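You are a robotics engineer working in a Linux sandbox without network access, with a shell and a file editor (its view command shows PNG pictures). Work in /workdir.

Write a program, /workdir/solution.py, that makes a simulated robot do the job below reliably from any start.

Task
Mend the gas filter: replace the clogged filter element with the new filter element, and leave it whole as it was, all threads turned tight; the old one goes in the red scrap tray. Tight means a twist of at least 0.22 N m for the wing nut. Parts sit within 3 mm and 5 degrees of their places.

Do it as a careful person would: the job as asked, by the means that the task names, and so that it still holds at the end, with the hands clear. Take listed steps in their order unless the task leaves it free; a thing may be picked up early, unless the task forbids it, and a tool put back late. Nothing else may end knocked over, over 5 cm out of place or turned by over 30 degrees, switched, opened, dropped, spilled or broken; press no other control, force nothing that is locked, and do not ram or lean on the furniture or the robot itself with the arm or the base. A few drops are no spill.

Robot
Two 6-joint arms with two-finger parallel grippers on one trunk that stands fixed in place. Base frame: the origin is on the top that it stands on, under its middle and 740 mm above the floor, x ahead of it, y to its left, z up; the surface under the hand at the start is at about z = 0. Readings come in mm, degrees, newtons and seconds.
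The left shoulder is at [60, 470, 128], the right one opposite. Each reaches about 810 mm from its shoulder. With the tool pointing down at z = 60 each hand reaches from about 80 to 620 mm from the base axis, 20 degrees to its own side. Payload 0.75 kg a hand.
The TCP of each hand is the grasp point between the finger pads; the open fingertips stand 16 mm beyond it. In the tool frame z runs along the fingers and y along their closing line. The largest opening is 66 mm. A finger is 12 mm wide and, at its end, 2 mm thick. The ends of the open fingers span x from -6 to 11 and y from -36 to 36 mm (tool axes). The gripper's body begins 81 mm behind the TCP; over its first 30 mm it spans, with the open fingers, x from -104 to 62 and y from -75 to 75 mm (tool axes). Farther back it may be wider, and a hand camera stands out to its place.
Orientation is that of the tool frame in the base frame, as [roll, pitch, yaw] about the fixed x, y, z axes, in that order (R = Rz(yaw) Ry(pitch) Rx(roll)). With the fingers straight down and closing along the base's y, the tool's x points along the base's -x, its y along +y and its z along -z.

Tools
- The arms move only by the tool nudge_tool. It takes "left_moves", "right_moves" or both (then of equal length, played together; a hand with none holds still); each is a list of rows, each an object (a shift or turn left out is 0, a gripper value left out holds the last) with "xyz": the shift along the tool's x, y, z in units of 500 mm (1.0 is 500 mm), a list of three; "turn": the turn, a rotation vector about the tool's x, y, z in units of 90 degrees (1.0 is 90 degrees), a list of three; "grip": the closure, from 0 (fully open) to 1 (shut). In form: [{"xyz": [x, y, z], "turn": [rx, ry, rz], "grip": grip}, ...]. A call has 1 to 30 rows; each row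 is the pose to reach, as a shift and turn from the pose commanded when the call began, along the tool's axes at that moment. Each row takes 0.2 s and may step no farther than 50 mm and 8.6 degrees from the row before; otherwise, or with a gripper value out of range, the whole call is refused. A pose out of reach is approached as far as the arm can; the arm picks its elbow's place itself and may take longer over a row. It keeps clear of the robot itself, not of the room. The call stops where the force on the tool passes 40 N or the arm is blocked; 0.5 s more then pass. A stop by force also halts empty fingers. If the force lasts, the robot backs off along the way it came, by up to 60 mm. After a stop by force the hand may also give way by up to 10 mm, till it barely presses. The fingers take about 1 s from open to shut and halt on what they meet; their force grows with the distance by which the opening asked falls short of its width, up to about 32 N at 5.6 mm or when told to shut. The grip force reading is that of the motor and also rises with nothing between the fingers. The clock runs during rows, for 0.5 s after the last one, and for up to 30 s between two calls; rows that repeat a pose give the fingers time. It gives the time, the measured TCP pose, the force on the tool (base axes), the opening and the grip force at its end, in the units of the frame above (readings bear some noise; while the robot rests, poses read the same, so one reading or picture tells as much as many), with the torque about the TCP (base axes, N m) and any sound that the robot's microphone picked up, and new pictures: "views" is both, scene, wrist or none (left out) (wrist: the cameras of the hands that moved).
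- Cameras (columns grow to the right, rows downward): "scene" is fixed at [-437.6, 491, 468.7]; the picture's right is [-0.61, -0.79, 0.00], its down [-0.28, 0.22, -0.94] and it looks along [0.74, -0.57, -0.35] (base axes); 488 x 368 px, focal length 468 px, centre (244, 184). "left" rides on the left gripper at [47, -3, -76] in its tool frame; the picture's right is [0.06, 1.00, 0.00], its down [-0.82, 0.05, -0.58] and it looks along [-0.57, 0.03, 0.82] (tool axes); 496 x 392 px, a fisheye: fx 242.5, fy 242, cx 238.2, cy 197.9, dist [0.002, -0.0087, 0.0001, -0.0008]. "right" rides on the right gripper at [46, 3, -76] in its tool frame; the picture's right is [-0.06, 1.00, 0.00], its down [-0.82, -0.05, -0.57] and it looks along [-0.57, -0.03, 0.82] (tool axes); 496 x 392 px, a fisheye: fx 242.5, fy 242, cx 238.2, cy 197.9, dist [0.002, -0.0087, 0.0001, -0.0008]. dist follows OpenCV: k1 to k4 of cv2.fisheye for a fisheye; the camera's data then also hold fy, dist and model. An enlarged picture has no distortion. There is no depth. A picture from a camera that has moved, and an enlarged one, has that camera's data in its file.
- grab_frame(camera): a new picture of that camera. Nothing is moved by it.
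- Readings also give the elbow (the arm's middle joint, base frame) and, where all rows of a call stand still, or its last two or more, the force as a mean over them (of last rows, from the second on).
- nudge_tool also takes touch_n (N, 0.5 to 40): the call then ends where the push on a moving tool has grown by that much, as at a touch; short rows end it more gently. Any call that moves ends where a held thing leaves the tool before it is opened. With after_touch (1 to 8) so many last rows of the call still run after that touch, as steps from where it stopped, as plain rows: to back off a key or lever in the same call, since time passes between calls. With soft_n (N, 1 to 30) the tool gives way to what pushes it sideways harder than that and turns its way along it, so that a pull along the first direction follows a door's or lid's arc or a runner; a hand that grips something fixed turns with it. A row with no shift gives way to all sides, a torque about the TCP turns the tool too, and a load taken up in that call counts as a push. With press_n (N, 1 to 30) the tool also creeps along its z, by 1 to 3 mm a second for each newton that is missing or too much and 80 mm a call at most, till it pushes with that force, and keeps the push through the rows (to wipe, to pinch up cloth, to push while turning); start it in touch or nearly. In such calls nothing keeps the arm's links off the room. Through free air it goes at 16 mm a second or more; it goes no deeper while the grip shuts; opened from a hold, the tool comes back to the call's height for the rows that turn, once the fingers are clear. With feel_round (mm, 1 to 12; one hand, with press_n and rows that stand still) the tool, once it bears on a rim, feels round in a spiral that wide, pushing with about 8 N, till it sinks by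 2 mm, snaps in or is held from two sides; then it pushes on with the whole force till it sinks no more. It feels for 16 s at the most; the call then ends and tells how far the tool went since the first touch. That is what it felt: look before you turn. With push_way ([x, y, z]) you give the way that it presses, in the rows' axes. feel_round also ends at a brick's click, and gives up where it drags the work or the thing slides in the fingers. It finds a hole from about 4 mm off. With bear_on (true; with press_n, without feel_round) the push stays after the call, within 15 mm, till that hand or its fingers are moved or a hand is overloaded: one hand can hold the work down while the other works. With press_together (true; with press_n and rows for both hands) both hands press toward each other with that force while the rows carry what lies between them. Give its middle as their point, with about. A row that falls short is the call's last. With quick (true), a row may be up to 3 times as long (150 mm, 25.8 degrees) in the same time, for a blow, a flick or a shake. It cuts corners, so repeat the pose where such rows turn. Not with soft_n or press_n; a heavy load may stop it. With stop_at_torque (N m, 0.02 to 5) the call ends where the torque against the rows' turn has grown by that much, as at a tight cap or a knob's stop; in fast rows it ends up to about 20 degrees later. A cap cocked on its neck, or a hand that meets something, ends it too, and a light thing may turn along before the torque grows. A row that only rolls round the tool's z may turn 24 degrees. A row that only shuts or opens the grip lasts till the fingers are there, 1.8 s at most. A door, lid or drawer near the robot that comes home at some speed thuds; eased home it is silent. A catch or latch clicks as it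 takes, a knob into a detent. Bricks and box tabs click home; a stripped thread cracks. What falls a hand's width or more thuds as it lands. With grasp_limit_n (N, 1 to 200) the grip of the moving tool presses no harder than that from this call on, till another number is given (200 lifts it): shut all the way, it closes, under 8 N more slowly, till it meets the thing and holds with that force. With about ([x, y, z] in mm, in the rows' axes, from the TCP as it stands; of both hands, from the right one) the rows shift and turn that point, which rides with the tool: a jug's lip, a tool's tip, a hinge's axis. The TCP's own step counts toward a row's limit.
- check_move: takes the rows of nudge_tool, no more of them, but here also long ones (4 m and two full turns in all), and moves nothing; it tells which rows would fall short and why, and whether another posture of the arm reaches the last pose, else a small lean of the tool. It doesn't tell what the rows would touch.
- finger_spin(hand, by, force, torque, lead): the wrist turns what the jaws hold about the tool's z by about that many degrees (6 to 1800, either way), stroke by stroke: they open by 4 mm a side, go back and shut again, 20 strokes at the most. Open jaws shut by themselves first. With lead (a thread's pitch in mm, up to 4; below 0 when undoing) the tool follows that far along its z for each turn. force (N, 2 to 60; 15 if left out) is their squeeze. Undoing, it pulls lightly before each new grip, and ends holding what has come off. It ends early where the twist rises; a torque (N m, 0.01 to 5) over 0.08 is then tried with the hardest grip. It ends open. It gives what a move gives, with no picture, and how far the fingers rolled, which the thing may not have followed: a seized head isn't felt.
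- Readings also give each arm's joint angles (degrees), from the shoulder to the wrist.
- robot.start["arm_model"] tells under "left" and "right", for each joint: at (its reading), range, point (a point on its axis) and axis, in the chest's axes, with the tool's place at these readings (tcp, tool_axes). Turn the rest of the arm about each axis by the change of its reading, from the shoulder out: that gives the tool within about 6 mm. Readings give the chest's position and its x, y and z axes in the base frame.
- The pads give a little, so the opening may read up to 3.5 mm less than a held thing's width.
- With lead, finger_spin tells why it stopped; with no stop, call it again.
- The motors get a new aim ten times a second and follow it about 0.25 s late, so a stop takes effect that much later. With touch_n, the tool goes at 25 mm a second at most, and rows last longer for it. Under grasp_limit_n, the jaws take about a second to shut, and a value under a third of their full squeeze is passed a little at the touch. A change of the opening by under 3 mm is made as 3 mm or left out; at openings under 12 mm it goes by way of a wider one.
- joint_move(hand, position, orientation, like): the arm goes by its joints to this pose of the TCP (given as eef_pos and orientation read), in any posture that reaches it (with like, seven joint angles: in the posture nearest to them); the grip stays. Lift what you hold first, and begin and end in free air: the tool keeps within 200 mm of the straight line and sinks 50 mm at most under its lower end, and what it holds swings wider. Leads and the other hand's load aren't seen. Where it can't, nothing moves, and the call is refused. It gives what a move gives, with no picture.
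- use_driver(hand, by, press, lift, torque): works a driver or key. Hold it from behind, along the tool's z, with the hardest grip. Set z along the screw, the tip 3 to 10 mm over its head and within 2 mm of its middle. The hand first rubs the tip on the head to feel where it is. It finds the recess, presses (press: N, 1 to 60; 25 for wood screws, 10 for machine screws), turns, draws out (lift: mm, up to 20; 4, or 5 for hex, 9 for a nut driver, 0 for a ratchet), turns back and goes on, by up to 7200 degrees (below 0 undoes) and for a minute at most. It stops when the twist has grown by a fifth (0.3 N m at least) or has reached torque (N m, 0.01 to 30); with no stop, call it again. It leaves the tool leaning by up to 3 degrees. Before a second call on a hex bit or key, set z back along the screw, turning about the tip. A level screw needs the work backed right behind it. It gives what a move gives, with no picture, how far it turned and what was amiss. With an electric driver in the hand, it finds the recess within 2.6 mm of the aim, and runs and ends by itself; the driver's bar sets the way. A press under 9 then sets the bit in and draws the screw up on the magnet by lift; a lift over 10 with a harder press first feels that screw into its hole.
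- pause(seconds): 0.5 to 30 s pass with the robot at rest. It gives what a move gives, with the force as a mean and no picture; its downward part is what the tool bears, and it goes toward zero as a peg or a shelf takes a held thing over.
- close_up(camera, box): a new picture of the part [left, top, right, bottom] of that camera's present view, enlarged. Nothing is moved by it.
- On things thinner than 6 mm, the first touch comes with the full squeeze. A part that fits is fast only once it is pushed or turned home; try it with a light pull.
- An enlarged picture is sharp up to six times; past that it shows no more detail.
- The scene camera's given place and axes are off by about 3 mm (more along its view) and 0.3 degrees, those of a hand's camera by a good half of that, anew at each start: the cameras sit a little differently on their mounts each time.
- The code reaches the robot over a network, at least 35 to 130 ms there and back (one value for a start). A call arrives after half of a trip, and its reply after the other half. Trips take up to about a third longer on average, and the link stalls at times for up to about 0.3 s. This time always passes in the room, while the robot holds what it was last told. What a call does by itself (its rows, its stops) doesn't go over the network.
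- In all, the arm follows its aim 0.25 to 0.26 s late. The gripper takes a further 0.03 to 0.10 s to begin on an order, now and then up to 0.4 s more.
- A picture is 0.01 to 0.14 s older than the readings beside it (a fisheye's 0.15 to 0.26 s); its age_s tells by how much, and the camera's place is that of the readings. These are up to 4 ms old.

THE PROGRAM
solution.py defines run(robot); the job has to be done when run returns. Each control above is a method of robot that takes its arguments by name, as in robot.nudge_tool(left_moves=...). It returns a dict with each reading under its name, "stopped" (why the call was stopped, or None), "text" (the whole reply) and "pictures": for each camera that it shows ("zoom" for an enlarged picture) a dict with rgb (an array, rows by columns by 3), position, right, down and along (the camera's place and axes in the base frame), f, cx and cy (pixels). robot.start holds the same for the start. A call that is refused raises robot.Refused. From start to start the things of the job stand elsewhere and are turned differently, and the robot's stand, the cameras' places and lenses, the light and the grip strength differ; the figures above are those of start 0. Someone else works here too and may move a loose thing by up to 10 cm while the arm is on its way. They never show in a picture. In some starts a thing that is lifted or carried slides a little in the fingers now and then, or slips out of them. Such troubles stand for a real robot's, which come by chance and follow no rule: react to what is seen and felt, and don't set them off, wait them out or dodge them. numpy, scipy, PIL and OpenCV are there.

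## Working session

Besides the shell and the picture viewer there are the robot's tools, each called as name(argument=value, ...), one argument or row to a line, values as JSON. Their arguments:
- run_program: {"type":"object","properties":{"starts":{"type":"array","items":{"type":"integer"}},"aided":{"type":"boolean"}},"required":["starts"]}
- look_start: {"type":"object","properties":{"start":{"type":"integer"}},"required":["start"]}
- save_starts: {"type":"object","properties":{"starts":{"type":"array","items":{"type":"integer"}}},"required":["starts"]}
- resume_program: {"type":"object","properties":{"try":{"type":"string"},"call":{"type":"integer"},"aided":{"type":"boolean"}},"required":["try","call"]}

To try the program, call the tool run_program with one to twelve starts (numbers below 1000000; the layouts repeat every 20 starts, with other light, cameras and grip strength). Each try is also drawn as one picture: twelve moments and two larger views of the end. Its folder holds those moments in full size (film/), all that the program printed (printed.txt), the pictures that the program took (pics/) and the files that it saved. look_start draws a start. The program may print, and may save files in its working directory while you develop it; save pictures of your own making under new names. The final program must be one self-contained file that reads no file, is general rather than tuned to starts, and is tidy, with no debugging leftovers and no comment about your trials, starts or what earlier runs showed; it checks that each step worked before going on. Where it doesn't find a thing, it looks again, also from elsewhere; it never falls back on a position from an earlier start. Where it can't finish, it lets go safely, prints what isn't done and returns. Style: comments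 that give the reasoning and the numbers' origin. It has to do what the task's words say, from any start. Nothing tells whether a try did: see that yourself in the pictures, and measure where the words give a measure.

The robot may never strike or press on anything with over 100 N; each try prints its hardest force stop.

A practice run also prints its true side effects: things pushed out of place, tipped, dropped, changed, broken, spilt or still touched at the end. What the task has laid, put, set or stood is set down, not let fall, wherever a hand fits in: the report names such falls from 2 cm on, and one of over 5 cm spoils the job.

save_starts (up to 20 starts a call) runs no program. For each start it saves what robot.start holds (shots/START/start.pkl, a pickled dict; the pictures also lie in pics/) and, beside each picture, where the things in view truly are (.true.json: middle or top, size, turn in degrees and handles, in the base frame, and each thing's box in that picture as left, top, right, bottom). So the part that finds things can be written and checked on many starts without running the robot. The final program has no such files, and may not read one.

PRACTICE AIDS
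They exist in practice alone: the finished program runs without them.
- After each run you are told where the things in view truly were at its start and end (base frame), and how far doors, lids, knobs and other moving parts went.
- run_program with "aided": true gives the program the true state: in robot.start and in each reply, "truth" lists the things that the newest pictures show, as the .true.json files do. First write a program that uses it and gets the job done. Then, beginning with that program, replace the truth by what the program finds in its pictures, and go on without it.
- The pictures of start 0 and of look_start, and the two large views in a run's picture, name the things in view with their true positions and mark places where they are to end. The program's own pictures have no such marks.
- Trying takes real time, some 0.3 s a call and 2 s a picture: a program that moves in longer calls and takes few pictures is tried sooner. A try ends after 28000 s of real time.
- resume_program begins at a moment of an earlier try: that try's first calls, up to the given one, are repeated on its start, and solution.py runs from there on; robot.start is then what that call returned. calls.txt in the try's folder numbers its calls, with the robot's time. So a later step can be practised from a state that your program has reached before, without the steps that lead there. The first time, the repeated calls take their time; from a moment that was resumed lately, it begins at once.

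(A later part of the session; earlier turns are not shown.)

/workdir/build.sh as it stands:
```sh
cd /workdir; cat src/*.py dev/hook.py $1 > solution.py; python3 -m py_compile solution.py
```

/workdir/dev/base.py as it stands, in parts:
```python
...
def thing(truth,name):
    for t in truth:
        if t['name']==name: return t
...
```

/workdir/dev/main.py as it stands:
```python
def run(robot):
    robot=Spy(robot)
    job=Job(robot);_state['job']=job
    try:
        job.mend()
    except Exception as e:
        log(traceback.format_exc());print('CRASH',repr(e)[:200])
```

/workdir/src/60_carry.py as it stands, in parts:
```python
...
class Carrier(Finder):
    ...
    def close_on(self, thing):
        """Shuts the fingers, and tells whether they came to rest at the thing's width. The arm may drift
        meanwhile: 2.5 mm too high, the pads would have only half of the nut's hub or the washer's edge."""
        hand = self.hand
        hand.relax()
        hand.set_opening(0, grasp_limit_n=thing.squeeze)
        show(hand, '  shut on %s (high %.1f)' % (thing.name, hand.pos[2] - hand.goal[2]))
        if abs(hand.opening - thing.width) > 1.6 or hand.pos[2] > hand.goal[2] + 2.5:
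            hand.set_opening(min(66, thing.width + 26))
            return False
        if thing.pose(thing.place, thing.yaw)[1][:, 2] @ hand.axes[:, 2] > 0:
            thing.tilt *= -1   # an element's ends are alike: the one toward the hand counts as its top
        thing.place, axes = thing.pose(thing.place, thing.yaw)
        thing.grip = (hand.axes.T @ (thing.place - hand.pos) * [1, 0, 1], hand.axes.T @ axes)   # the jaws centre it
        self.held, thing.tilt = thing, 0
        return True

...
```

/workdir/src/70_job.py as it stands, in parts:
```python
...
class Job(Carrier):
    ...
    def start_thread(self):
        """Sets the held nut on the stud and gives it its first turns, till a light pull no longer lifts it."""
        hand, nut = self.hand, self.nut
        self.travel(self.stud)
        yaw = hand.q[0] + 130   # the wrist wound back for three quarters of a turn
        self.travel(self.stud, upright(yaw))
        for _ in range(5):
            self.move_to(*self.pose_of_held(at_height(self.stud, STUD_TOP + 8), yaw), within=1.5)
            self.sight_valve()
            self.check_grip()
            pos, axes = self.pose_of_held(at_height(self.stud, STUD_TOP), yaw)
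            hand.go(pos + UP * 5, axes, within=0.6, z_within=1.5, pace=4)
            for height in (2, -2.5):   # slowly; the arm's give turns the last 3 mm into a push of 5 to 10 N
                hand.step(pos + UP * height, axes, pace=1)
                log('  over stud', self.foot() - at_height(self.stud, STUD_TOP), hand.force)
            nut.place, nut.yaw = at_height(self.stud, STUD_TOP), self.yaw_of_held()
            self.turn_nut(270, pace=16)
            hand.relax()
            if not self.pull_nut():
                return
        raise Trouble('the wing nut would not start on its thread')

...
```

```bash
cd /workdir && python3 - <<'E'
p='src/60_carry.py';s=open(p).read()
s=s.replace('''        if abs(hand.opening - thing.width) > 1.6 or hand.pos[2] > hand.goal[2] + 2.5:
''','''        too_high = thing in (self.nut, self.washer) and hand.pos[2] > hand.goal[2] + 2.5
        if too_high or abs(hand.opening - thing.width) > 1.6:
''')
s=s.replace('''meanwhile: 2.5 mm too high, the pads would have only half of the nut's hub or the washer's edge."""''','''meanwhile: from 2.5 mm too high, the pads have too little of the nut's hub or the washer's edge."""''')
open(p,'w').write(s)
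E
sed -n 18,28p dev/margins.py; sh build.sh dev/main.py
```

```text
            if sh[0]>.3: add('measure %s share0 >.55'%n,sh[0]);add('-measure %s dz <8'%n,-abs(arr(B[1])[2]));add('-measure %s dxy <11'%n,-np.hypot(*arr(B[1])[:2])); len(sh)>1 and add('measure %s share1 >.3'%n,sh[1])
        elif s.startswith('grip'): n=s[5:s.index(' [')];add('grip %s >60'%n,arr(B[2]).sum())
        elif s.startswith('on_stud'): n=s[8:s.index(' [')];add('on_stud %s >.55'%n,arr(B[2])[0]);add('-on_stud %s z <3'%n,-abs(arr(B[0])[2]))
        elif s.startswith('wings'): add('wings >22',s.split()[2])
        elif s.startswith('shut on'):
            n=s[8:s.index(' pos')];w=float(re.search(r' w (\S+)',s)[1]);add('-shut %s <1.6'%n,-abs(w-{'wing nut':13.2,'washer':20.4,'bowl':47.1}.get(n,32.7)))
        elif s.startswith('in tray'): add('in tray >.5',s.split()[2])
        elif s.startswith('set down'): add('-over <8',-float(re.search(r'over (\S+)',s)[1]))
        elif s.startswith('leaflet'): add('leaflet >.85',s.split()[1])
        elif s.startswith('pulled'): v=float(s.split()[1]); add('-pulled stays <5',-v) if v<5 else add('pulled off >5',v)
        elif s.startswith('idle'): add('-left <1',-abs(float(s.split()[-1])))
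```

run_program(
  starts=[174,173,194,193,165,166,167,168,169,170,171,172],
)

```text
start 174: the program ran to its end; ended at 827 s after 666 calls; force stops 0; side effects: none; picture: runs/035_start174/film.png
truly, at the start (base frame, mm): new filter element middle [227.0, -148.0, 16.0], turned -49.0 degrees; filter bowl middle [270.0, 40.0, 77.0], turned -90.0 degrees; red fibre washer middle [270.0, 40.0, 101.0], turned -90.0 degrees; wing nut middle [270.0, 40.0, 112.0], turned -90.0 degrees; scrap top [139.0, 223.0, 4.0], turned -122.0 degrees; washer stand middle [330.0, -200.0, 13.0], turned -90.0 degrees; red scrap tray middle [139.0, 223.0, 15.0], turned -122.0 degrees; leaflet middle [568.0, 137.0, 133.0], turned -73.0 degrees
truly, at the end (base frame, mm): new filter element middle [270.0, 40.0, 70.0], turned -51.0 degrees; filter bowl middle [270.0, 40.0, 77.0], turned -86.0 degrees; red fibre washer middle [269.0, 40.0, 101.0], turned -101.0 degrees; wing nut middle [270.0, 40.0, 112.0], turned -11.0 degrees; clogged filter element middle [141.0, 214.0, 20.0], turned -52.0 degrees; scrap top [139.0, 222.0, 4.0], turned -122.0 degrees; washer stand middle [330.0, -199.0, 13.0], turned -90.0 degrees; leaflet middle [568.0, 137.0, 133.0], turned -73.0 degrees; red scrap tray middle [139.0, 222.0, 15.0], turned -122.0 degrees
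The wing nut is tight, with a twist of about 0.38 N m.
The filter is mended.

start 173: the program ran to its end; ended at 836 s after 678 calls; force stops 1, the hardest at 40 N; side effects: none; picture: runs/035_start173/film.png
truly, at the start (base frame, mm): new filter element middle [366.0, -23.0, 16.0], turned -163.0 degrees; filter bowl middle [270.0, -60.0, 77.0], turned -90.0 degrees; red fibre washer middle [270.0, -60.0, 101.0], turned -90.0 degrees; wing nut middle [270.0, -60.0, 112.0], turned -90.0 degrees; scrap top [212.0, 194.0, 4.0], turned -123.0 degrees; red scrap tray middle [212.0, 194.0, 15.0], turned -123.0 degrees; leaflet middle [538.0, -78.0, 133.0], turned -92.0 degrees; washer stand middle [330.0, -300.0, 13.0], turned -90.0 degrees
truly, at the end (base frame, mm): new filter element middle [270.0, -60.0, 70.0], turned 17.0 degrees; filter bowl middle [270.0, -61.0, 77.0], turned -82.0 degrees; red fibre washer middle [270.0, -61.0, 101.0], turned -90.0 degrees; wing nut middle [270.0, -60.0, 112.0], turned 115.0 degrees; clogged filter element middle [218.0, 199.0, 20.0], turned -170.0 degrees; scrap top [212.0, 194.0, 4.0], turned -123.0 degrees; washer stand middle [329.0, -301.0, 13.0], turned -90.0 degrees; leaflet middle [538.0, -78.0, 133.0], turned -92.0 degrees; red scrap tray middle [212.0, 194.0, 15.0], turned -123.0 degrees
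The wing nut is tight, with a twist of about 0.38 N m.
The filter is mended.

start 194: the program ran to its end; ended at 796 s after 659 calls; force stops 1, the hardest at 40 N; side effects: none; picture: runs/035_start194/film.png
truly, at the start (base frame, mm): new filter element middle [227.0, -148.0, 16.0], turned -49.0 degrees; filter bowl middle [270.0, 40.0, 77.0], turned -90.0 degrees; red fibre washer middle [270.0, 40.0, 101.0], turned -90.0 degrees; wing nut middle [270.0, 40.0, 112.0], turned -90.0 degrees; scrap top [139.0, 223.0, 4.0], turned -122.0 degrees; washer stand middle [330.0, -200.0, 13.0], turned -90.0 degrees; red scrap tray middle [139.0, 223.0, 15.0], turned -122.0 degrees; leaflet middle [568.0, 138.0, 133.0], turned -73.0 degrees
truly, at the end (base frame, mm): new filter element middle [270.0, 41.0, 70.0], turned -51.0 degrees; filter bowl middle [270.0, 40.0, 77.0], turned -91.0 degrees; red fibre washer middle [270.0, 40.0, 101.0], turned -132.0 degrees; wing nut middle [270.0, 40.0, 112.0], turned -9.0 degrees; clogged filter element middle [139.0, 224.0, 20.0], turned -17.0 degrees; scrap top [139.0, 222.0, 4.0], turned -122.0 degrees; washer stand middle [329.0, -201.0, 13.0], turned -90.0 degrees; leaflet middle [568.0, 138.0, 133.0], turned -73.0 degrees; red scrap tray middle [139.0, 222.0, 15.0], turned -122.0 degrees
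The wing nut is tight, with a twist of about 0.36 N m.
The filter is mended.

start 193: the program ran to its end; ended at 767 s after 626 calls; force stops 0; side effects: none; picture: runs/035_start193/film.png
truly, at the start (base frame, mm): new filter element middle [366.0, -23.0, 16.0], turned -163.0 degrees; filter bowl middle [270.0, -60.0, 77.0], turned -90.0 degrees; red fibre washer middle [270.0, -60.0, 101.0], turned -90.0 degrees; wing nut middle [270.0, -60.0, 112.0], turned -90.0 degrees; scrap top [212.0, 194.0, 4.0], turned -123.0 degrees; leaflet middle [538.0, -78.0, 133.0], turned -92.0 degrees; washer stand middle [330.0, -300.0, 13.0], turned -90.0 degrees; red scrap tray middle [212.0, 194.0, 15.0], turned -123.0 degrees
truly, at the end (base frame, mm): new filter element middle [270.0, -60.0, 70.0], turned -45.0 degrees; filter bowl middle [270.0, -61.0, 77.0], turned -88.0 degrees; red fibre washer middle [270.0, -60.0, 101.0], turned -90.0 degrees; wing nut middle [270.0, -60.0, 112.0], turned -19.0 degrees; clogged filter element middle [214.0, 195.0, 20.0], turned -132.0 degrees; scrap top [212.0, 194.0, 4.0], turned -123.0 degrees; washer stand middle [329.0, -302.0, 13.0], turned -90.0 degrees; leaflet middle [538.0, -78.0, 133.0], turned -92.0 degrees; red scrap tray middle [212.0, 194.0, 15.0], turned -123.0 degrees
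The wing nut is tight, with a twist of about 0.36 N m.
The filter is mended.

start 165: the program ran to its end; ended at 750 s after 593 calls; force stops 0; side effects: none; picture: runs/035_start165/film.png
truly, at the start (base frame, mm): new filter element middle [89.0, -261.0, 16.0], turned 122.0 degrees; filter bowl middle [220.0, -60.0, 77.0], turned -90.0 degrees; red fibre washer middle [220.0, -60.0, 101.0], turned -90.0 degrees; wing nut middle [220.0, -60.0, 112.0], turned -90.0 degrees; scrap top [121.0, 240.0, 4.0], turned -107.0 degrees; leaflet middle [470.0, 65.0, 133.0], turned -96.0 degrees; washer stand middle [280.0, -300.0, 13.0], turned -90.0 degrees; red scrap tray middle [121.0, 240.0, 15.0], turned -107.0 degrees
truly, at the end (base frame, mm): filter bowl middle [220.0, -60.0, 77.0], turned -90.0 degrees; red fibre washer middle [221.0, -59.0, 101.0], turned -90.0 degrees; wing nut middle [220.0, -60.0, 112.0], turned -12.0 degrees; clogged filter element middle [121.0, 239.0, 20.0], turned 166.0 degrees; scrap top [119.0, 235.0, 4.0], turned -106.0 degrees; washer stand middle [278.0, -300.0, 13.0], turned -90.0 degrees; leaflet middle [470.0, 65.0, 133.0], turned -96.0 degrees; red scrap tray middle [119.0, 235.0, 15.0], turned -106.0 degrees; pipe tee middle [611.0, 500.0, 24.0], turned -65.0 degrees
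The wing nut is tight, with a twist of about 0.38 N m.
The filter is mended.

start 166: the program ran to its end; ended at 700 s after 546 calls; force stops 0; side effects: none; picture: runs/035_start166/film.png
truly, at the start (base frame, mm): new filter element middle [92.0, -67.0, 16.0], turned 54.0 degrees; filter bowl middle [220.0, -110.0, 77.0], turned -90.0 degrees; red fibre washer middle [220.0, -110.0, 101.0], turned -90.0 degrees; wing nut middle [220.0, -110.0, 112.0], turned -90.0 degrees; scrap top [125.0, 181.0, 4.0], turned -94.0 degrees; washer stand middle [280.0, -350.0, 13.0], turned -90.0 degrees; leaflet middle [483.0, -11.0, 133.0], turned -82.0 degrees; red scrap tray middle [125.0, 181.0, 15.0], turned -94.0 degrees; length of timber middle [610.0, -570.0, 19.0], turned -94.0 degrees
truly, at the end (base frame, mm): new filter element middle [220.0, -110.0, 70.0], turned 130.0 degrees; filter bowl middle [219.0, -110.0, 77.0], turned -90.0 degrees; red fibre washer middle [219.0, -110.0, 101.0], turned -89.0 degrees; wing nut middle [220.0, -110.0, 112.0], turned -12.0 degrees; clogged filter element middle [122.0, 176.0, 20.0], turned -95.0 degrees; scrap top [125.0, 181.0, 4.0], turned -94.0 degrees; washer stand middle [280.0, -349.0, 13.0], turned -90.0 degrees; leaflet middle [483.0, -11.0, 133.0], turned -82.0 degrees; red scrap tray middle [125.0, 181.0, 15.0], turned -94.0 degrees; pipe tee middle [611.0, 450.0, 24.0], turned -65.0 degrees
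The wing nut is tight, with a twist of about 0.36 N m.
The filter is mended.

start 167: the program ran to its end; ended at 724 s after 565 calls; force stops 0; side effects: none; picture: runs/035_start167/film.png
truly, at the start (base frame, mm): new filter element middle [180.0, -336.0, 16.0], turned 58.0 degrees; filter bowl middle [170.0, -160.0, 77.0], turned -90.0 degrees; red fibre washer middle [170.0, -160.0, 101.0], turned -90.0 degrees; wing nut middle [170.0, -160.0, 112.0], turned -90.0 degrees; scrap top [170.0, 98.0, 4.0], turned -94.0 degrees; washer stand middle [230.0, -400.0, 13.0], turned -90.0 degrees; leaflet middle [417.0, -75.0, 133.0], turned -83.0 degrees; pipe tee middle [560.0, 400.0, 24.0], turned -65.0 degrees
truly, at the end (base frame, mm): filter bowl middle [170.0, -160.0, 77.0], turned -80.0 degrees; red fibre washer middle [171.0, -160.0, 101.0], turned -49.0 degrees; wing nut middle [170.0, -160.0, 112.0], turned -4.0 degrees; clogged filter element middle [171.0, 109.0, 20.0], turned -89.0 degrees; scrap top [170.0, 98.0, 4.0], turned -94.0 degrees; washer stand middle [230.0, -400.0, 13.0], turned -90.0 degrees; leaflet middle [417.0, -75.0, 133.0], turned -83.0 degrees; pipe tee middle [560.0, 400.0, 24.0], turned -65.0 degrees; red scrap tray middle [170.0, 98.0, 15.0], turned -94.0 degrees
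The wing nut is tight, with a twist of about 0.37 N m.
The filter is mended.

start 168: the program ran to its end; ended at 776 s after 581 calls; force stops 0; side effects: none; picture: runs/035_start168/film.png
truly, at the start (base frame, mm): new filter element middle [323.0, -218.0, 16.0], turned -21.0 degrees; filter bowl middle [270.0, -60.0, 77.0], turned -90.0 degrees; red fibre washer middle [270.0, -60.0, 101.0], turned -90.0 degrees; wing nut middle [270.0, -60.0, 112.0], turned -90.0 degrees; scrap top [155.0, 174.0, 4.0], turned -106.0 degrees; washer stand middle [330.0, -300.0, 13.0], turned -90.0 degrees; red scrap tray middle [155.0, 174.0, 15.0], turned -106.0 degrees; leaflet middle [570.0, -78.0, 133.0], turned -77.0 degrees
truly, at the end (base frame, mm): new filter element middle [270.0, -60.0, 70.0], turned -20.0 degrees; filter bowl middle [270.0, -60.0, 77.0], turned -89.0 degrees; red fibre washer middle [271.0, -60.0, 101.0], turned -90.0 degrees; wing nut middle [270.0, -60.0, 112.0], turned -16.0 degrees; clogged filter element middle [154.0, 166.0, 20.0], turned -75.0 degrees; scrap top [155.0, 174.0, 4.0], turned -106.0 degrees; washer stand middle [330.0, -300.0, 13.0], turned -90.0 degrees; leaflet middle [570.0, -78.0, 133.0], turned -77.0 degrees; red scrap tray middle [155.0, 174.0, 15.0], turned -106.0 degrees
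The wing nut is tight, with a twist of about 0.38 N m.
The filter is mended.

start 169: the program ran to its end; ended at 704 s after 564 calls; force stops 0; side effects: none; picture: runs/035_start169/film.png
truly, at the start (base frame, mm): new filter element middle [41.0, -159.0, 16.0], turned -29.0 degrees; filter bowl middle [220.0, -110.0, 77.0], turned -90.0 degrees; red fibre washer middle [220.0, -110.0, 101.0], turned -90.0 degrees; wing nut middle [220.0, -110.0, 112.0], turned -90.0 degrees; scrap top [197.0, 136.0, 4.0], turned -56.0 degrees; washer stand middle [280.0, -350.0, 13.0], turned -90.0 degrees; red scrap tray middle [197.0, 136.0, 15.0], turned -56.0 degrees; leaflet middle [500.0, -103.0, 133.0], turned -107.0 degrees; length of timber middle [610.0, -570.0, 19.0], turned -94.0 degrees
truly, at the end (base frame, mm): new filter element middle [220.0, -109.0, 70.0], turned -27.0 degrees; filter bowl middle [220.0, -111.0, 77.0], turned -88.0 degrees; red fibre washer middle [220.0, -110.0, 101.0], turned -95.0 degrees; wing nut middle [220.0, -110.0, 112.0], turned -13.0 degrees; clogged filter element middle [195.0, 135.0, 20.0], turned -70.0 degrees; scrap top [197.0, 136.0, 4.0], turned -56.0 degrees; washer stand middle [281.0, -349.0, 13.0], turned -90.0 degrees; leaflet middle [500.0, -103.0, 133.0], turned -107.0 degrees; red scrap tray middle [197.0, 136.0, 15.0], turned -56.0 degrees; pipe tee middle [610.0, 450.0, 24.0], turned -65.0 degrees
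The wing nut is tight, with a twist of about 0.37 N m.
The filter is mended.

start 170: the program ran to its end; ended at 796 s after 634 calls; force stops 0; side effects: none; picture: runs/035_start170/film.png
truly, at the start (base frame, mm): new filter element middle [186.0, -286.0, 16.0], turned -115.0 degrees; filter bowl middle [270.0, -160.0, 77.0], turned -90.0 degrees; red fibre washer middle [270.0, -160.0, 101.0], turned -90.0 degrees; wing nut middle [270.0, -160.0, 112.0], turned -90.0 degrees; scrap top [157.0, 88.0, 4.0], turned -117.0 degrees; washer stand middle [330.0, -400.0, 13.0], turned -90.0 degrees
truly, at the end (base frame, mm): filter bowl middle [269.0, -160.0, 77.0], turned -90.0 degrees; red fibre washer middle [269.0, -160.0, 101.0], turned -88.0 degrees; wing nut middle [270.0, -160.0, 112.0], turned 21.0 degrees; clogged filter element middle [160.0, 102.0, 20.0], turned -93.0 degrees; scrap top [157.0, 88.0, 4.0], turned -117.0 degrees; washer stand middle [321.0, -402.0, 13.0], turned -90.0 degrees; leaflet middle [493.0, -44.0, 133.0], turned -100.0 degrees; red scrap tray middle [157.0, 88.0, 15.0], turned -117.0 degrees
The wing nut is tight, with a twist of about 0.37 N m.
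The filter is mended.

start 171: the program ran to its end; ended at 756 s after 559 calls; force stops 0; side effects: none; picture: runs/035_start171/film.png
truly, at the start (base frame, mm): new filter element middle [72.0, -127.0, 16.0], turned 34.0 degrees; filter bowl middle [270.0, -60.0, 77.0], turned -90.0 degrees; red fibre washer middle [270.0, -60.0, 101.0], turned -90.0 degrees; wing nut middle [270.0, -60.0, 112.0], turned -90.0 degrees; scrap top [175.0, 186.0, 4.0], turned -91.0 degrees; washer stand middle [330.0, -300.0, 13.0], turned -90.0 degrees; leaflet middle [530.0, -71.0, 133.0], turned -84.0 degrees; red scrap tray middle [175.0, 186.0, 15.0], turned -91.0 degrees
truly, at the end (base frame, mm): new filter element middle [269.0, -60.0, 70.0], turned 35.0 degrees; filter bowl middle [270.0, -60.0, 77.0], turned -85.0 degrees; red fibre washer middle [269.0, -59.0, 101.0], turned -91.0 degrees; wing nut middle [270.0, -60.0, 112.0], turned -18.0 degrees; clogged filter element middle [175.0, 193.0, 20.0], turned -7.0 degrees; scrap top [175.0, 186.0, 4.0], turned -91.0 degrees; washer stand middle [330.0, -300.0, 13.0], turned -90.0 degrees; leaflet middle [530.0, -71.0, 133.0], turned -84.0 degrees; red scrap tray middle [175.0, 186.0, 15.0], turned -91.0 degrees
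The wing nut is tight, with a twist of about 0.37 N m.
The filter is mended.

start 172: the program ran to its end; ended at 740 s after 600 calls; force stops 0; side effects: none; picture: runs/035_start172/film.png
truly, at the start (base frame, mm): new filter element middle [264.0, -180.0, 16.0], turned 39.0 degrees; filter bowl middle [170.0, -160.0, 77.0], turned -90.0 degrees; red fibre washer middle [170.0, -160.0, 101.0], turned -90.0 degrees; wing nut middle [170.0, -160.0, 112.0], turned -90.0 degrees; scrap top [126.0, 131.0, 4.0], turned -76.0 degrees; washer stand middle [230.0, -400.0, 13.0], turned -90.0 degrees; pipe tee middle [561.0, 400.0, 24.0], turned -65.0 degrees; leaflet middle [446.0, -144.0, 133.0], turned -103.0 degrees
truly, at the end (base frame, mm): new filter element middle [170.0, -160.0, 70.0], turned -29.0 degrees; filter bowl middle [169.0, -160.0, 77.0], turned -89.0 degrees; red fibre washer middle [169.0, -161.0, 101.0], turned -23.0 degrees; wing nut middle [170.0, -160.0, 112.0], turned -12.0 degrees; clogged filter element middle [126.0, 131.0, 20.0], turned -92.0 degrees; scrap top [126.0, 131.0, 4.0], turned -76.0 degrees; washer stand middle [230.0, -400.0, 13.0], turned -90.0 degrees; leaflet middle [446.0, -144.0, 133.0], turned -103.0 degrees; pipe tee middle [561.0, 400.0, 24.0], turned -65.0 degrees; red scrap tray middle [126.0, 131.0, 15.0], turned -76.0 degrees
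The wing nut is tight, with a twist of about 0.37 N m.
The filter is mended.
```

```bash
cd /workdir && for s in 173 194; do echo "== $s"; grep -n -E "MISHAP|>> .*(force|blocked)" runs/035_start$s/dbg.txt | cut -c1-260; done; echo; grep -c MISHAP runs/035_start*/dbg.txt | tr '\n' ' '; echo; for d in runs/035_start*; do echo -n "$(basename $d): "; grep -oE "shut on (wing nut|washer) \(high [-0-9.]+" $d/dbg.txt | awk '{if($NF>2.5||$NF<-2.5) printf "%s%s ", substr($3,1,2), $NF}'; echo; done
```

```text
== 173
227:[542]   >> nudge_tool stopped in row 3 (right hand): the force on the tool passed its limit at 40 N (the readings are from after the stop); the commanded pose is now the measured one ['stopped in row 3 (right hand): the force on the tool passed its limit a
== 194
201:[491]   >> nudge_tool stopped in row 5 (right hand): the force on the tool passed its limit at 40 N (the readings are from after the stop); the commanded pose is now the measured one ['stopped in row 5 (right hand): the force on the tool passed its limit a
202:[491] MISHAP the hand met something on its way 

runs/035_start165/dbg.txt:0 runs/035_start166/dbg.txt:0 runs/035_start167/dbg.txt:0 runs/035_start168/dbg.txt:0 runs/035_start169/dbg.txt:0 runs/035_start170/dbg.txt:1 runs/035_start171/dbg.txt:0 runs/035_start172/dbg.txt:0 runs/035_start173/dbg.txt:0 runs/035_start174/dbg.txt:0 runs/035_start193/dbg.txt:0 runs/035_start194/dbg.txt:1 
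035_start165: 
035_start166: 
035_start167: 
035_start168: 
035_start169: 
035_start170: 
035_start171: 
035_start172: 
035_start173: wi2.6 
035_start174: wi-3.1 wi-2.6 wi4.0 wi3.3 wi3.9 wi3.6 wi4.5 
035_start193: 
035_start194: wi3.7 wi-3.6 wi-3.3 wi3.3 
```

```bash
cd /workdir && sed -n '214,236p' runs/035_start173/dbg.txt | cut -c1-200; echo; tail -12 runs/035_start173/dbg.txt | cut -c1-200; echo ==194; sed -n '190,215p' runs/035_start194/dbg.txt | cut -c1-200
```

```text
[517]   wings 112.5 37.61 11.94 
[517] measure wing nut [ 133.01 -140.27    2.85  111.83] [1.63 0.06 0.86] [51 27 12 24] [0.82 1.   0.52 1.  ] [0.12 0.03 0.56 0.24] fits/104_measure.jpg data/105_measure.pkl
[518]   >> check_move None ['every row is in reach'] 
[518] best_pose -45.67 lean 0.0 score 35.0 35.0 
[523]   wings 112.5 37.36 14.27 
[523] measure wing nut [ 130.53 -139.96    2.19  113.13] [-2.48  0.31 -0.66] [53 29 21 24] [0.82 1.   0.91 0.83] [0.08 0.1  0.35 0.17] fits/106_measure.jpg data/107_measure.pkl
[527]   shut on wing nut (high 0.6) pos [ 133.19 -141.21   20.33] rot [  0.    -0.11 -45.76] F [ 0.9  1.9 -0.5] T [-0.17  0.05 -0.02] w 13.0 33.0 q6 122.14 t 607.8 
[530]     [ 0.39 -0.09  0.26  0.1   0.12  1.64] [27 37 23 31] [ 0.38 -0.11  0.25 -0.05  1.54  1.21] [28 37 23 31] 
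[530] grip wing nut [ 0.39 -0.09  0.26  0.1   0.12  1.64] origin [ 3.19 -0.1  18.4 ] [27 37 23 31] [0.32 1.   0.79 0.82] [0.17 0.03 0.32 0.21 0.23 0.15] fits/108_grip.jpg data/109_grip.pkl
[537] sight [ 0.34 -0.47 -0.01 -0.    0.36 -0.09] [200  29   8  20   8  10   0  17  17] [0.17 0.21 0.11 0.08 0.08 0.03] fits/110_sight.jpg
[539]     [ 0.19  0.01 -0.34 -0.15 -0.23  0.37] [18 37 23 20] [ 0.22  0.02 -0.34  0.02 -1.15  0.42] [18 37 23 24] 
[539] grip wing nut [ 0.19  0.01 -0.34 -0.15 -0.23  0.37] origin [ 3.35 -0.07 18.06] [18 37 23 20] [0.21 1.   0.79 0.53] [0.17 0.03 0.32 0.19 0.22 0.12] fits/111_grip.jpg data/112_grip.pkl
[541]   over stud [ 0.33 -0.54  2.39] [ 6.1 11.   1.1] 
[542]   >> nudge_tool stopped in row 3 (right hand): the force on the tool passed its limit at 40 N (the readings are from after the stop); the commanded pose is now the measured one ['stopped in row 
[542]   over stud [-1.22  0.27  2.13] [0.4 1.7 0.3] 
[543]   rolled pos [260.63 -55.62 126.85] rot [ -0.36   0.31 -77.45] F [3.5 7.5 4.5] T [-0.33  0.09  0.06] w 13.0 32.7 q6 139.48 t 632.9 
[545]   pulled 0.1 pos [260.64 -55.72 126.95] rot [ -0.35   0.3  -77.65] F [-0.1  0.1 -8.2] T [ 0.28 -0.1   0.02] w 13.0 33.2 q6 139.68 t 636.2 
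[551]   shut on wing nut (high 0.3) pos [261.02 -50.61 125.3 ] rot [-0.13 -0.07 58.26] F [0.3 1.4 0.1] T [-0.14  0.15  0.07] w 13.0 33.0 q6 4.3 t 643.7 
[552]   rolled pos [259.49 -54.49 124.91] rot [  -0.31   -0.39 -106.52] F [2.5 4.8 2.1] T [-0.31  0.16  0.09] w 13.0 32.6 q6 169.09 t 647.0 
[557]   shut on wing nut (high 2.6) pos [260.36 -51.12 127.06] rot [ 0.13  0.01 73.58] F [-4.1 -9.1  0. ] T [ 0.35 -0.06 -0.01] w 13.0 32.6 q6 -11.13 t 653.7 
[563] sight [-0.11  0.06  0.02  0.   -0.09  0.08] [223  29   7  18  27  19  17  11   0] [0.16 0.22 0.11 0.07 0.06 0.03] fits/113_sight.jpg
[565]   wings 94.5 37.36 18.24 
[571]   shut on wing nut (high -0.3) pos [261.14 -48.86 124.18] rot [-0.02 -0.15 71.81] F [1.7 1.6 0.2] T [-0.13  0.14  0.02] w 13.0 32.9 q6 -9.19 t 669.1 

[651]   rolled pos [261.22 -55.29 121.94] rot [  0.27   0.04 -69.16] F [ 0.1 -0.4  0.4] T [ 0.15 -0.06  0.26] w 13.2 33.0 q6 131.39 t 801.9 
[653]   rolled pos [260.79 -55.23 121.98] rot [  0.38   0.3  -72.44] F [2.6 4.7 3.9] T [-0.29  0.06  0.31] w 13.3 32.9 q6 134.58 t 804.3 
[655]   rolled pos [260.7  -55.23 122.  ] rot [  0.36   0.26 -75.03] F [ 2.4  3.1 -0.3] T [-0.12  0.2   0.28] w 13.5 33.0 q6 137.22 t 806.6 
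[657]   rolled pos [260.49 -55.14 121.99] rot [  0.45   0.31 -78.02] F [ 1.6  2.5 -0.3] T [0.09 0.07 0.33] w 13.7 33.4 q6 140.22 t 809.0 
[659]   rolled pos [260.29 -55.14 122.  ] rot [  0.45   0.28 -80.81] F [1.8 3.  1.1] T [-0.01  0.11  0.37] w 13.7 33.1 q6 143.06 t 811.3 
[661]   rolled pos [260.18 -54.85 121.8 ] rot [  0.45   0.27 -83.4 ] F [4.3 6.1 2.4] T [-0.12  0.25  0.45] w 13.7 32.7 q6 145.7 t 813.6 
[663]   rolled pos [260.   -54.85 121.82] rot [  0.42   0.18 -86.5 ] F [2.9 2.6 2.1] T [0.02 0.21 0.45] w 13.7 33.4 q6 148.88 t 816.0 
[665]   rolled pos [259.91 -54.85 121.84] rot [  0.48   0.13 -88.9 ] F [3.8 5.8 3. ] T [-0.39  0.07  0.55] w 13.7 33.1 q6 151.33 t 818.3 
[667]   rolled pos [259.81 -54.85 121.84] rot [  0.51   0.15 -91.89] F [2.2 2.8 0.3] T [0.14 0.17 0.52] w 13.8 33.3 q6 154.34 t 820.7 
[669]   rolled pos [259.7  -54.86 121.83] rot [  0.5    0.18 -94.49] F [3.2 5.6 2.9] T [-0.41  0.08  0.59] w 13.8 33.3 q6 156.93 t 823.0 
[671]   rolled pos [259.7  -54.96 121.83] rot [  0.52   0.23 -97.28] F [-0.2 -1.1 -0.3] T [ 0.03 -0.23  0.61] w 13.8 33.5 q6 159.71 t 825.4 
[672]   twists [ 0.    0.    0.04 -0.01  0.11  0.1   0.11  0.17  0.2   0.18  0.14  0.18  0.21  0.26  0.28  0.34  0.34  0.36  0.42] 13.8 
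==194
[464] measure wing nut [171.01 -80.17   1.49 136.05] [ 0.64 -0.62  0.43] [54 27 18 21] [0.87 1.   0.78 0.84] [0.12 0.03 0.57 0.2 ] fits/086_measure.jpg data/087_measure.pkl
[465]   >> check_move None ['every row is in reach'] 
[465] best_pose -21.45 lean 0.0 score 35.0 35.0 
[469]   wings 138.0 38.02 13.92 
[469] measure wing nut [171.04 -80.06   0.91 135.98] [ 0.02  0.11 -0.58] [53 28 18 25] [0.83 1.   0.78 0.89] [0.13 0.07 0.38 0.18] fits/088_measure.jpg data/089_measure.pkl
[473]   shut on wing nut (high 0.5) pos [172.47 -80.81  18.89] rot [  0.18   0.17 -21.3 ] F [ 0.5  4.4 -0.5] T [-0.16  0.01  0.05] w 13.0 33.1 q6 94.85 t 531.4 
[476]     [ 0.04 -0.14  0.35 -0.01  0.23  0.25] [33 37 22 29] [ 0.03 -0.16  0.35 -0.09  0.72  0.23] [32 37 21 33] 
[476] grip wing nut [ 0.04 -0.14  0.35 -0.01  0.23  0.25] origin [ 1.62 -0.14 18.34] [33 37 22 29] [0.4  1.   0.76 0.76] [0.18 0.03 0.34 0.21 0.29 0.17] fits/090_grip.jpg data/091_grip.pkl
[485] sight [-0.18  0.15 -0.07  0.35  0.27  0.02] [193  24  12  21  27   6   0  15  17] [0.14 0.2  0.13 0.07 0.06 0.04] fits/092_sight.jpg
[487]     [-0.08  0.02  0.17 -0.08 -0.02  0.08] [22 34 23 25] [ 0.03  0.04  0.1   0.03 -1.    0.09] [22 36 23 33] 
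[487] grip wing nut [-0.08  0.02  0.17 -0.08 -0.02  0.08] origin [ 1.54 -0.11 18.51] [22 34 23 25] [0.27 0.92 0.79 0.66] [0.22 0.03 0.39 0.2  0.27 0.14] fits/093_grip.jpg data/094_grip.pkl
[491]   >> nudge_tool stopped in row 5 (right hand): the force on the tool passed its limit at 40 N (the readings are from after the stop); the commanded pose is now the measured one ['stopped in row 
[491] MISHAP the hand met something on its way 
[492]   recover pos [277.05  32.48 128.72] rot [  -0.77   -0.2  -162.99] F [-1.8 -4.4 -2.2] T [ 0.13 -0.16 -0.04] w 13.0 32.9 q6 -129.78 t 556.1 
[495]     [ 0.01 -0.61 -0.11 -0.02 -0.04  0.22] [ 2 11 13 21] [ 1.96  0.08 -0.81  0.02 -0.23  0.19] [21 35 23 38] 
[495] grip wing nut [ 1.96  0.08 -0.81  0.02 -0.23  0.19] origin [ 3.47 -0.03 17.7 ] [21 35 23 38] [0.24 0.92 0.77 0.97] [0.22 0.03 0.42 0.18 0.28 0.12] fits/095_grip.jpg data/096_grip.pkl
[503] sight [-0.21 -0.    0.01  0.34  0.32  0.04] [194  24  10  20  27   6   0  15  17] [0.14 0.19 0.12 0.07 0.06 0.04] fits/097_sight.jpg
[505]     [-0.04 -0.    0.13  0.01  0.04  0.07] [18 37 25 35] [-0.75 -0.05  1.34 -0.03  0.31  0.05] [17 36 28 33] 
[505] grip wing nut [-0.04 -0.    0.13  0.01  0.04  0.07] origin [ 3.44 -0.04 17.83] [18 37 25 35] [0.22 1.   0.86 0.92] [0.18 0.03 0.35 0.19 0.24 0.12] fits/098_grip.jpg data/099_grip.pkl
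[510]       miss 5 [-0.22  0.   -6.43] [ 5.4 14.7  0.9] [  67.22   43.35   40.42    0.87   96.68 -129.02] 
[512]   over stud [0.09 0.18 0.68] [ 3.3  6.1 -1.5] 
[513]   over stud [0.15 0.18 0.62] [ 7.  18.1  3.8] 
[514]   rolled pos [280.46  29.77 126.91] rot [  0.47   0.13 -72.76] F [ 8.  19.3  1.8] T [-0.14 -0.05  0.02] w 13.0 33.2 q6 139.59 t 594.0 
[516]   pulled 0.1 pos [280.46  29.88 126.98] rot [ -0.04   0.01 -73.18] F [ -1.4  -5.2 -11.6] T [ 0.18 -0.04  0.04] w 13.0 33.4 q6 140.03 t 597.3 
[522]   shut on wing nut (high -3.3) pos [281.22  35.48 121.68] rot [-0.26  0.14 61.89] F [ 6.3 13.8  1.6] T [-0.21  0.1   0.03] w 13.0 33.0 q6 5.18 t 604.1 
[523]   rolled pos [279.37  29.74 121.05] rot [  -0.69   -0.56 -102.19] F [ 6.3 14.1  2.3] T [-0.08  0.18  0.06] w 13.0 33.2 q6 169.2 t 607.1 
```

```bash
cd /workdir && n=$(grep -n MISHAP runs/035_start170/dbg.txt | cut -d: -f1); sed -n "$((n-32)),$((n+14))p" runs/035_start170/dbg.txt | cut -c1-210
```

```text
[140]   rolled pos [ 275.39 -154.85  125.82] rot [ 0.56 -0.24 58.33] F [ 0.9  1.1 -0.1] T [ 0.09  0.02 -0.05] w 12.9 33.4 q6 -2.32 t 194.0 
[141]   pulled 0.1 pos [ 275.29 -154.85  125.92] rot [ 0.51 -0.16 58.63] F [ 0.7 -0.1 -8.1] T [ 0.32 -0.16 -0.05] w 12.9 33.3 q6 -2.6 t 196.6 
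[148]   shut on wing nut (high 0.4) pos [ 276.17 -153.34  125.97] rot [-0.16 -0.08 58.65] F [-1.7 -2.4  0.3] T [ 0.19 -0.22  0.  ] w 12.9 33.5 q6 -2.18 t 203.8 
[149]   rolled pos [ 273.44 -157.38  126.13] rot [  -0.05   -0.31 -134.06] F [3.  4.  4.6] T [-0.09  0.2  -0.03] w 12.9 33.2 q6 -169.36 t 206.0 
[150]   pulled 9.4 pos [ 272.11 -159.27  135.5 ] rot [  -0.57   -0.97 -133.78] F [ 0.1  0.4 -5.9] T [ 0.22 -0.08 -0.02] w 12.9 33.2 q6 -169.48 t 208.6 
[152] park [ 120. -155.    0.] 95.0 130.0 
[158]   >> check_move None ['every row is in reach'] 
[158] best_pose -0.0 lean 0.17 score 35.0 35.0 
[161]     [ 0.5  -0.05 -0.65  0.1  -0.06  0.85] [30 37 37 12] [ 0.02 -0.07  0.27 -0.01 -0.6   1.28] [30 37 36 28] 
[161] grip wing nut [ 0.5  -0.05 -0.65  0.1  -0.06  0.85] origin [ 3.41 -0.07 16.47] [30 37 37 12] [0.36 1.   0.97 0.41] [0.17 0.03 0.33 0.19 0.22 0.16] fits/020_grip.jpg data/021_grip.pkl
[163]   set down, foot [ 120.2  -156.07   -0.59], over -0.6 pos [ 123.68 -155.89   15.86] rot [-0.47  0.24 -0.36] F [-0.5 -0.3 10.9] T [-0.19  0.01 -0.04] w 12.9 33.5 q6 79.89 t 228.9 
[168]   wings 157.5 38.31 14.96 
[168] measure wing nut [ 120.07 -155.78   -0.81  156.32] [-0.13  0.29 -0.81] [51 28 10 26] [0.8  1.   0.45 0.93] [0.15 0.03 0.39 0.2 ] fits/022_measure.jpg data/023_measure.pkl
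[168] ===== take the washer off 
[173] sight [-0.36 -0.08 -0.16  0.06 -0.18 -0.01] [227  26   4  18  26  18  17  11   0] [0.16 0.23 0.11 0.08 0.07 0.03] fits/024_sight.jpg
[180]   shut on washer (high 0.6) pos [ 278.06 -155.71  112.13] rot [0.12 0.   2.65] F [-0.4 -0.9  0. ] T [ 0.08 -0.15  0.01] w 20.7 32.7 q6 53.14 t 246.7 
[183]     [-0.46 -0.13  0.4  -0.12  0.34 -0.46] [161] [-0.43 -0.12  0.33 -0.13  0.56 -0.07] [162] 
[183] grip washer [-0.46 -0.13  0.4  -0.12  0.34 -0.46] origin [ 3.15 -0.12 12.53] [161] [0.86] [0.06 0.02 0.13 0.23 0.3  1.18] fits/025_grip.jpg data/026_grip.pkl
[189] measure washer stand [ 347.26 -390.45    0.87    2.67] [0.6  1.43 2.9 ] [182] [0.98] [0.04 0.03 0.19 0.09] fits/027_measure.jpg data/028_measure.pkl
[190]   >> check_move None ['every row is in reach'] 
[190] best_pose 0.0 lean 0.34 score 35.0 35.0 
[193]     [ 0.01  0.02 -0.13  0.05  0.31 -0.31] [163] [ 0.06  0.03 -0.25  0.06  0.61 -0.09] [164] 
[193] grip washer [ 0.01  0.02 -0.13  0.05  0.31 -0.31] origin [ 3.17 -0.1  12.4 ] [163] [0.86] [0.06 0.02 0.12 0.23 0.29 1.2 ] fits/029_grip.jpg data/030_grip.pkl
[195] measure washer stand [ 347.89 -391.3     1.32    2.61] [ 0.63 -0.86  0.45] [141] [0.85] [0.04 0.04 0.15 0.1 ] fits/031_measure.jpg data/032_measure.pkl
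[200]   over pin [-0.53  0.26  2.74] 
[201]   lower 0 [2.23 1.44 0.33] F [-0.8  0.5  3.1] w 20.7 
[202]   lower 1 [ 2.14  1.33 -0.07] F [ 2.9  1.3 11.4] w 20.7 
[203]   lower 2 [ 2.23  0.92 -0.59] F [ 6.1  0.9 12.8] w 20.7 
[204]   lower 3 [ 1.39  0.67 -0.49] F [4.1 1.6 9.4] w 20.7 
[205]   lower 4 [-6.13 -3.71 -3.57] F [ 4.9  2.  -2.2] w 20.7 
[206]   on [-4.35 -2.2  -0.45] F [-11.2  -3.8  11.6] w 20.7 
[210] measure washer [ 343.84 -393.15   21.8   -11.93] [-4.05 -1.84 -0.52] [135] [1.] [0.05 0.02 0.14 2.01] fits/033_measure.jpg data/034_measure.pkl
[210] MISHAP the washer is not on its stand 
[218] measure washer [ 343.17 -392.19   21.57   -0.22] [-0.67  0.96 -0.22] [120] [1.] [0.07 0.02 0.3  2.28] fits/035_measure.jpg data/036_measure.pkl
[219]   >> check_move None ['every row is in reach'] 
[219] best_pose -0.0 lean 0.0 score 35.0 35.0 
[223] measure washer [ 343.72 -393.32   21.69   -2.27] [ 0.55 -1.13  0.12] [132] [1.] [0.06 0.02 0.14 2.  ] fits/037_measure.jpg data/038_measure.pkl
[228]   shut on washer (high -0.0) pos [ 347.51 -393.19   33.17] rot [ 0.12 -0.3   0.27] F [1.5 0.7 0.7] T [-0.12  0.19  0.02] w 20.7 33.3 q6 14.61 t 293.7 
[231]     [ 0.36 -0.13 -0.31 -0.26  0.46  0.81] [150] [ 0.42 -0.13 -0.43 -0.28  0.83  1.03] [153] 
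[231] grip washer [ 0.36 -0.13 -0.31 -0.26  0.46  0.81] origin [ 4.22 -0.12 11.15] [150] [0.79] [0.06 0.02 0.13 0.25 0.3  1.33] fits/039_grip.jpg data/040_grip.pkl
[237] measure washer stand [ 340.69 -392.83    0.72    2.25] [-7.2  -1.53 -0.6 ] [189] [0.99] [0.04 0.03 0.18 0.09] fits/041_measure.jpg data/042_measure.pkl
[238]   >> check_move None ['every row is in reach'] 
[238] best_pose 0.0 lean 0.77 score 33.5 33.5 
[242]     [ 0.03  0.01 -0.08 -0.27  0.38  0.56] [165] [ 0.09  0.01 -0.2  -0.26  0.71  0.43] [166] 
[242] grip washer [ 0.03  0.01 -0.08 -0.27  0.38  0.56] origin [ 4.27 -0.11 11.08] [165] [0.88] [0.05 0.01 0.12 0.23 0.28 1.23] fits/043_grip.jpg data/044_grip.pkl
[244] measure washer stand [ 341.25 -393.54    1.27    2.17] [ 0.55 -0.71  0.55] [147] [0.89] [0.03 0.04 0.14 0.1 ] fits/045_measure.jpg data/046_measure.pkl
[246]   over pin [-0.51 -0.23  2.28] 
```

```bash
cd /workdir && for d in runs/03[35]_start*; do echo -n "$(basename $d | cut -c10-): "; grep "over stud" $d/dbg.txt | sed -E 's/.*over stud //' | tr -s ' ' | tr '\n' '|'; echo; done | cut -c1-200; grep -h "force on the tool" runs/0{23,24,29,30,32,33,35}_start*/dbg.txt 2>/dev/null | wc -l
```

```text
153: [-0.54 -0.21 1.94] [3.5 7.4 1.9] |[-0.27 0.47 0.28] [0.8 1.8 9. ] |
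154: 
155: [-0.95 0.82 2.65] [-0.2 0.5 2.6] |[-0.21 -0.04 0.16] [-2.1 -0.9 15.1] |
156: [ 0.36 -0.37 2.78] [0.5 0.7 3.1] |[ 0.51 -0.01 0.59] [ 1.2 2.3 11.5] |
157: [ 0.59 -0.35 1.6 ] [1. 2.5 3.1] |[ 0.25 -0.02 0.02] [-0.8 -2.7 9.3] |
158: [-0.98 -0.58 2.37] [-0.1 1.5 3.2] |[-0.9 -0.45 0.74] [-1.7 -1.8 10.2] |
159: [-0.62 -0.73 1.85] [ 0.3 -1.2 2.9] |[-0.18 -0.29 0.02] [-1.4 -2.5 14. ] |
160: [0.2 0.1 1.36] [-0.4 -0.6 2.1] |[ 0.57 -0.13 0.35] [-4.2 -8.9 3.8] |
161: [0.7 1.16 2.96] [0.8 1.7 2.1] |[ 1.49 0.74 -0.28] [ 1.2 2.5 11.9] |
162: [ 0.37 -0.07 1.91] [ 0.6 -0.3 1.1] |[0.37 0.06 0.79] [-0.1 -1.4 12.2] |
163: [-0.08 0.14 0.84] [-0.2 0.1 4.2] |[0. 0.05 0.72] [-0.1 0.5 13.6] |
164: [0.04 0.05 0.18] [-0.1 0. 4. ] |[0.07 0.02 0.16] [ 0.1 -0.7 12.7] |
165: [0.34 0.4 0.44] [-0.2 2.9 5.3] |[0.32 0.36 0.38] [ 1.8 4.7 10.7] |
166: [-0.86 -0.29 0.61] [3.1 9.6 0.8] |[-0.86 -0.29 0.64] [-1.3 -1.3 6.3] |
167: [-0.26 -0.46 1.05] [1.3 1. 2.7] |[-0.5 -0.08 -0.65] [-1. -2.1 5. ] |
168: [-0.41 0.51 2.09] [0.9 3.2 3.8] |[-2.1 0.08 0.5 ] [ 0.3 2.4 13.9] |
169: [ 0.4 -1.91 1.85] [0.7 1.2 2.8] |[ 0.34 -0.31 -0.25] [-2.8 -6.7 5.9] |
170: [-0.72 1.97 1.88] [-1.1 -2.4 0. ] |[ 0.26 -0.26 -0.25] [ 1.1 2.3 12.1] |
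171: [0.67 0.36 0.88] [4.1 6.7 6.3] |[0.72 0.31 0.8 ] [ 0.7 -0.2 7.4] |
172: [-0.18 0.28 2.84] [0.2 1.1 4.3] |[ 0.44 -0.31 0.73] [ 0.9 1.1 15. ] |
173: [ 0.33 -0.54 2.39] [ 6.1 11. 1.1] |[-1.22 0.27 2.13] [0.4 1.7 0.3] |
174: [ 0.22 -0.41 1.4 ] [ 8. 19.9 2.2] |[ 0.13 -0.25 0.52] [ 8. 18.4 3.9] |
193: [-0.04 0.19 2.23] [4. 8.1 1.2] |[-0.49 0.74 0.4 ] [-0.6 0.2 10.3] |
194: [0.09 0.18 0.68] [ 3.3 6.1 -1.5] |[0.15 0.18 0.62] [ 7. 18.1 3.8] |
3
```

```bash
cd /workdir && sed -i 's/the last 3 mm into a push of 5 to 10 N/the last 3 mm into a push of about 10 N/' src/70_job.py && sh build.sh dev/main.py && cp -r src keep/src_v4
```

```text
(no output)
```

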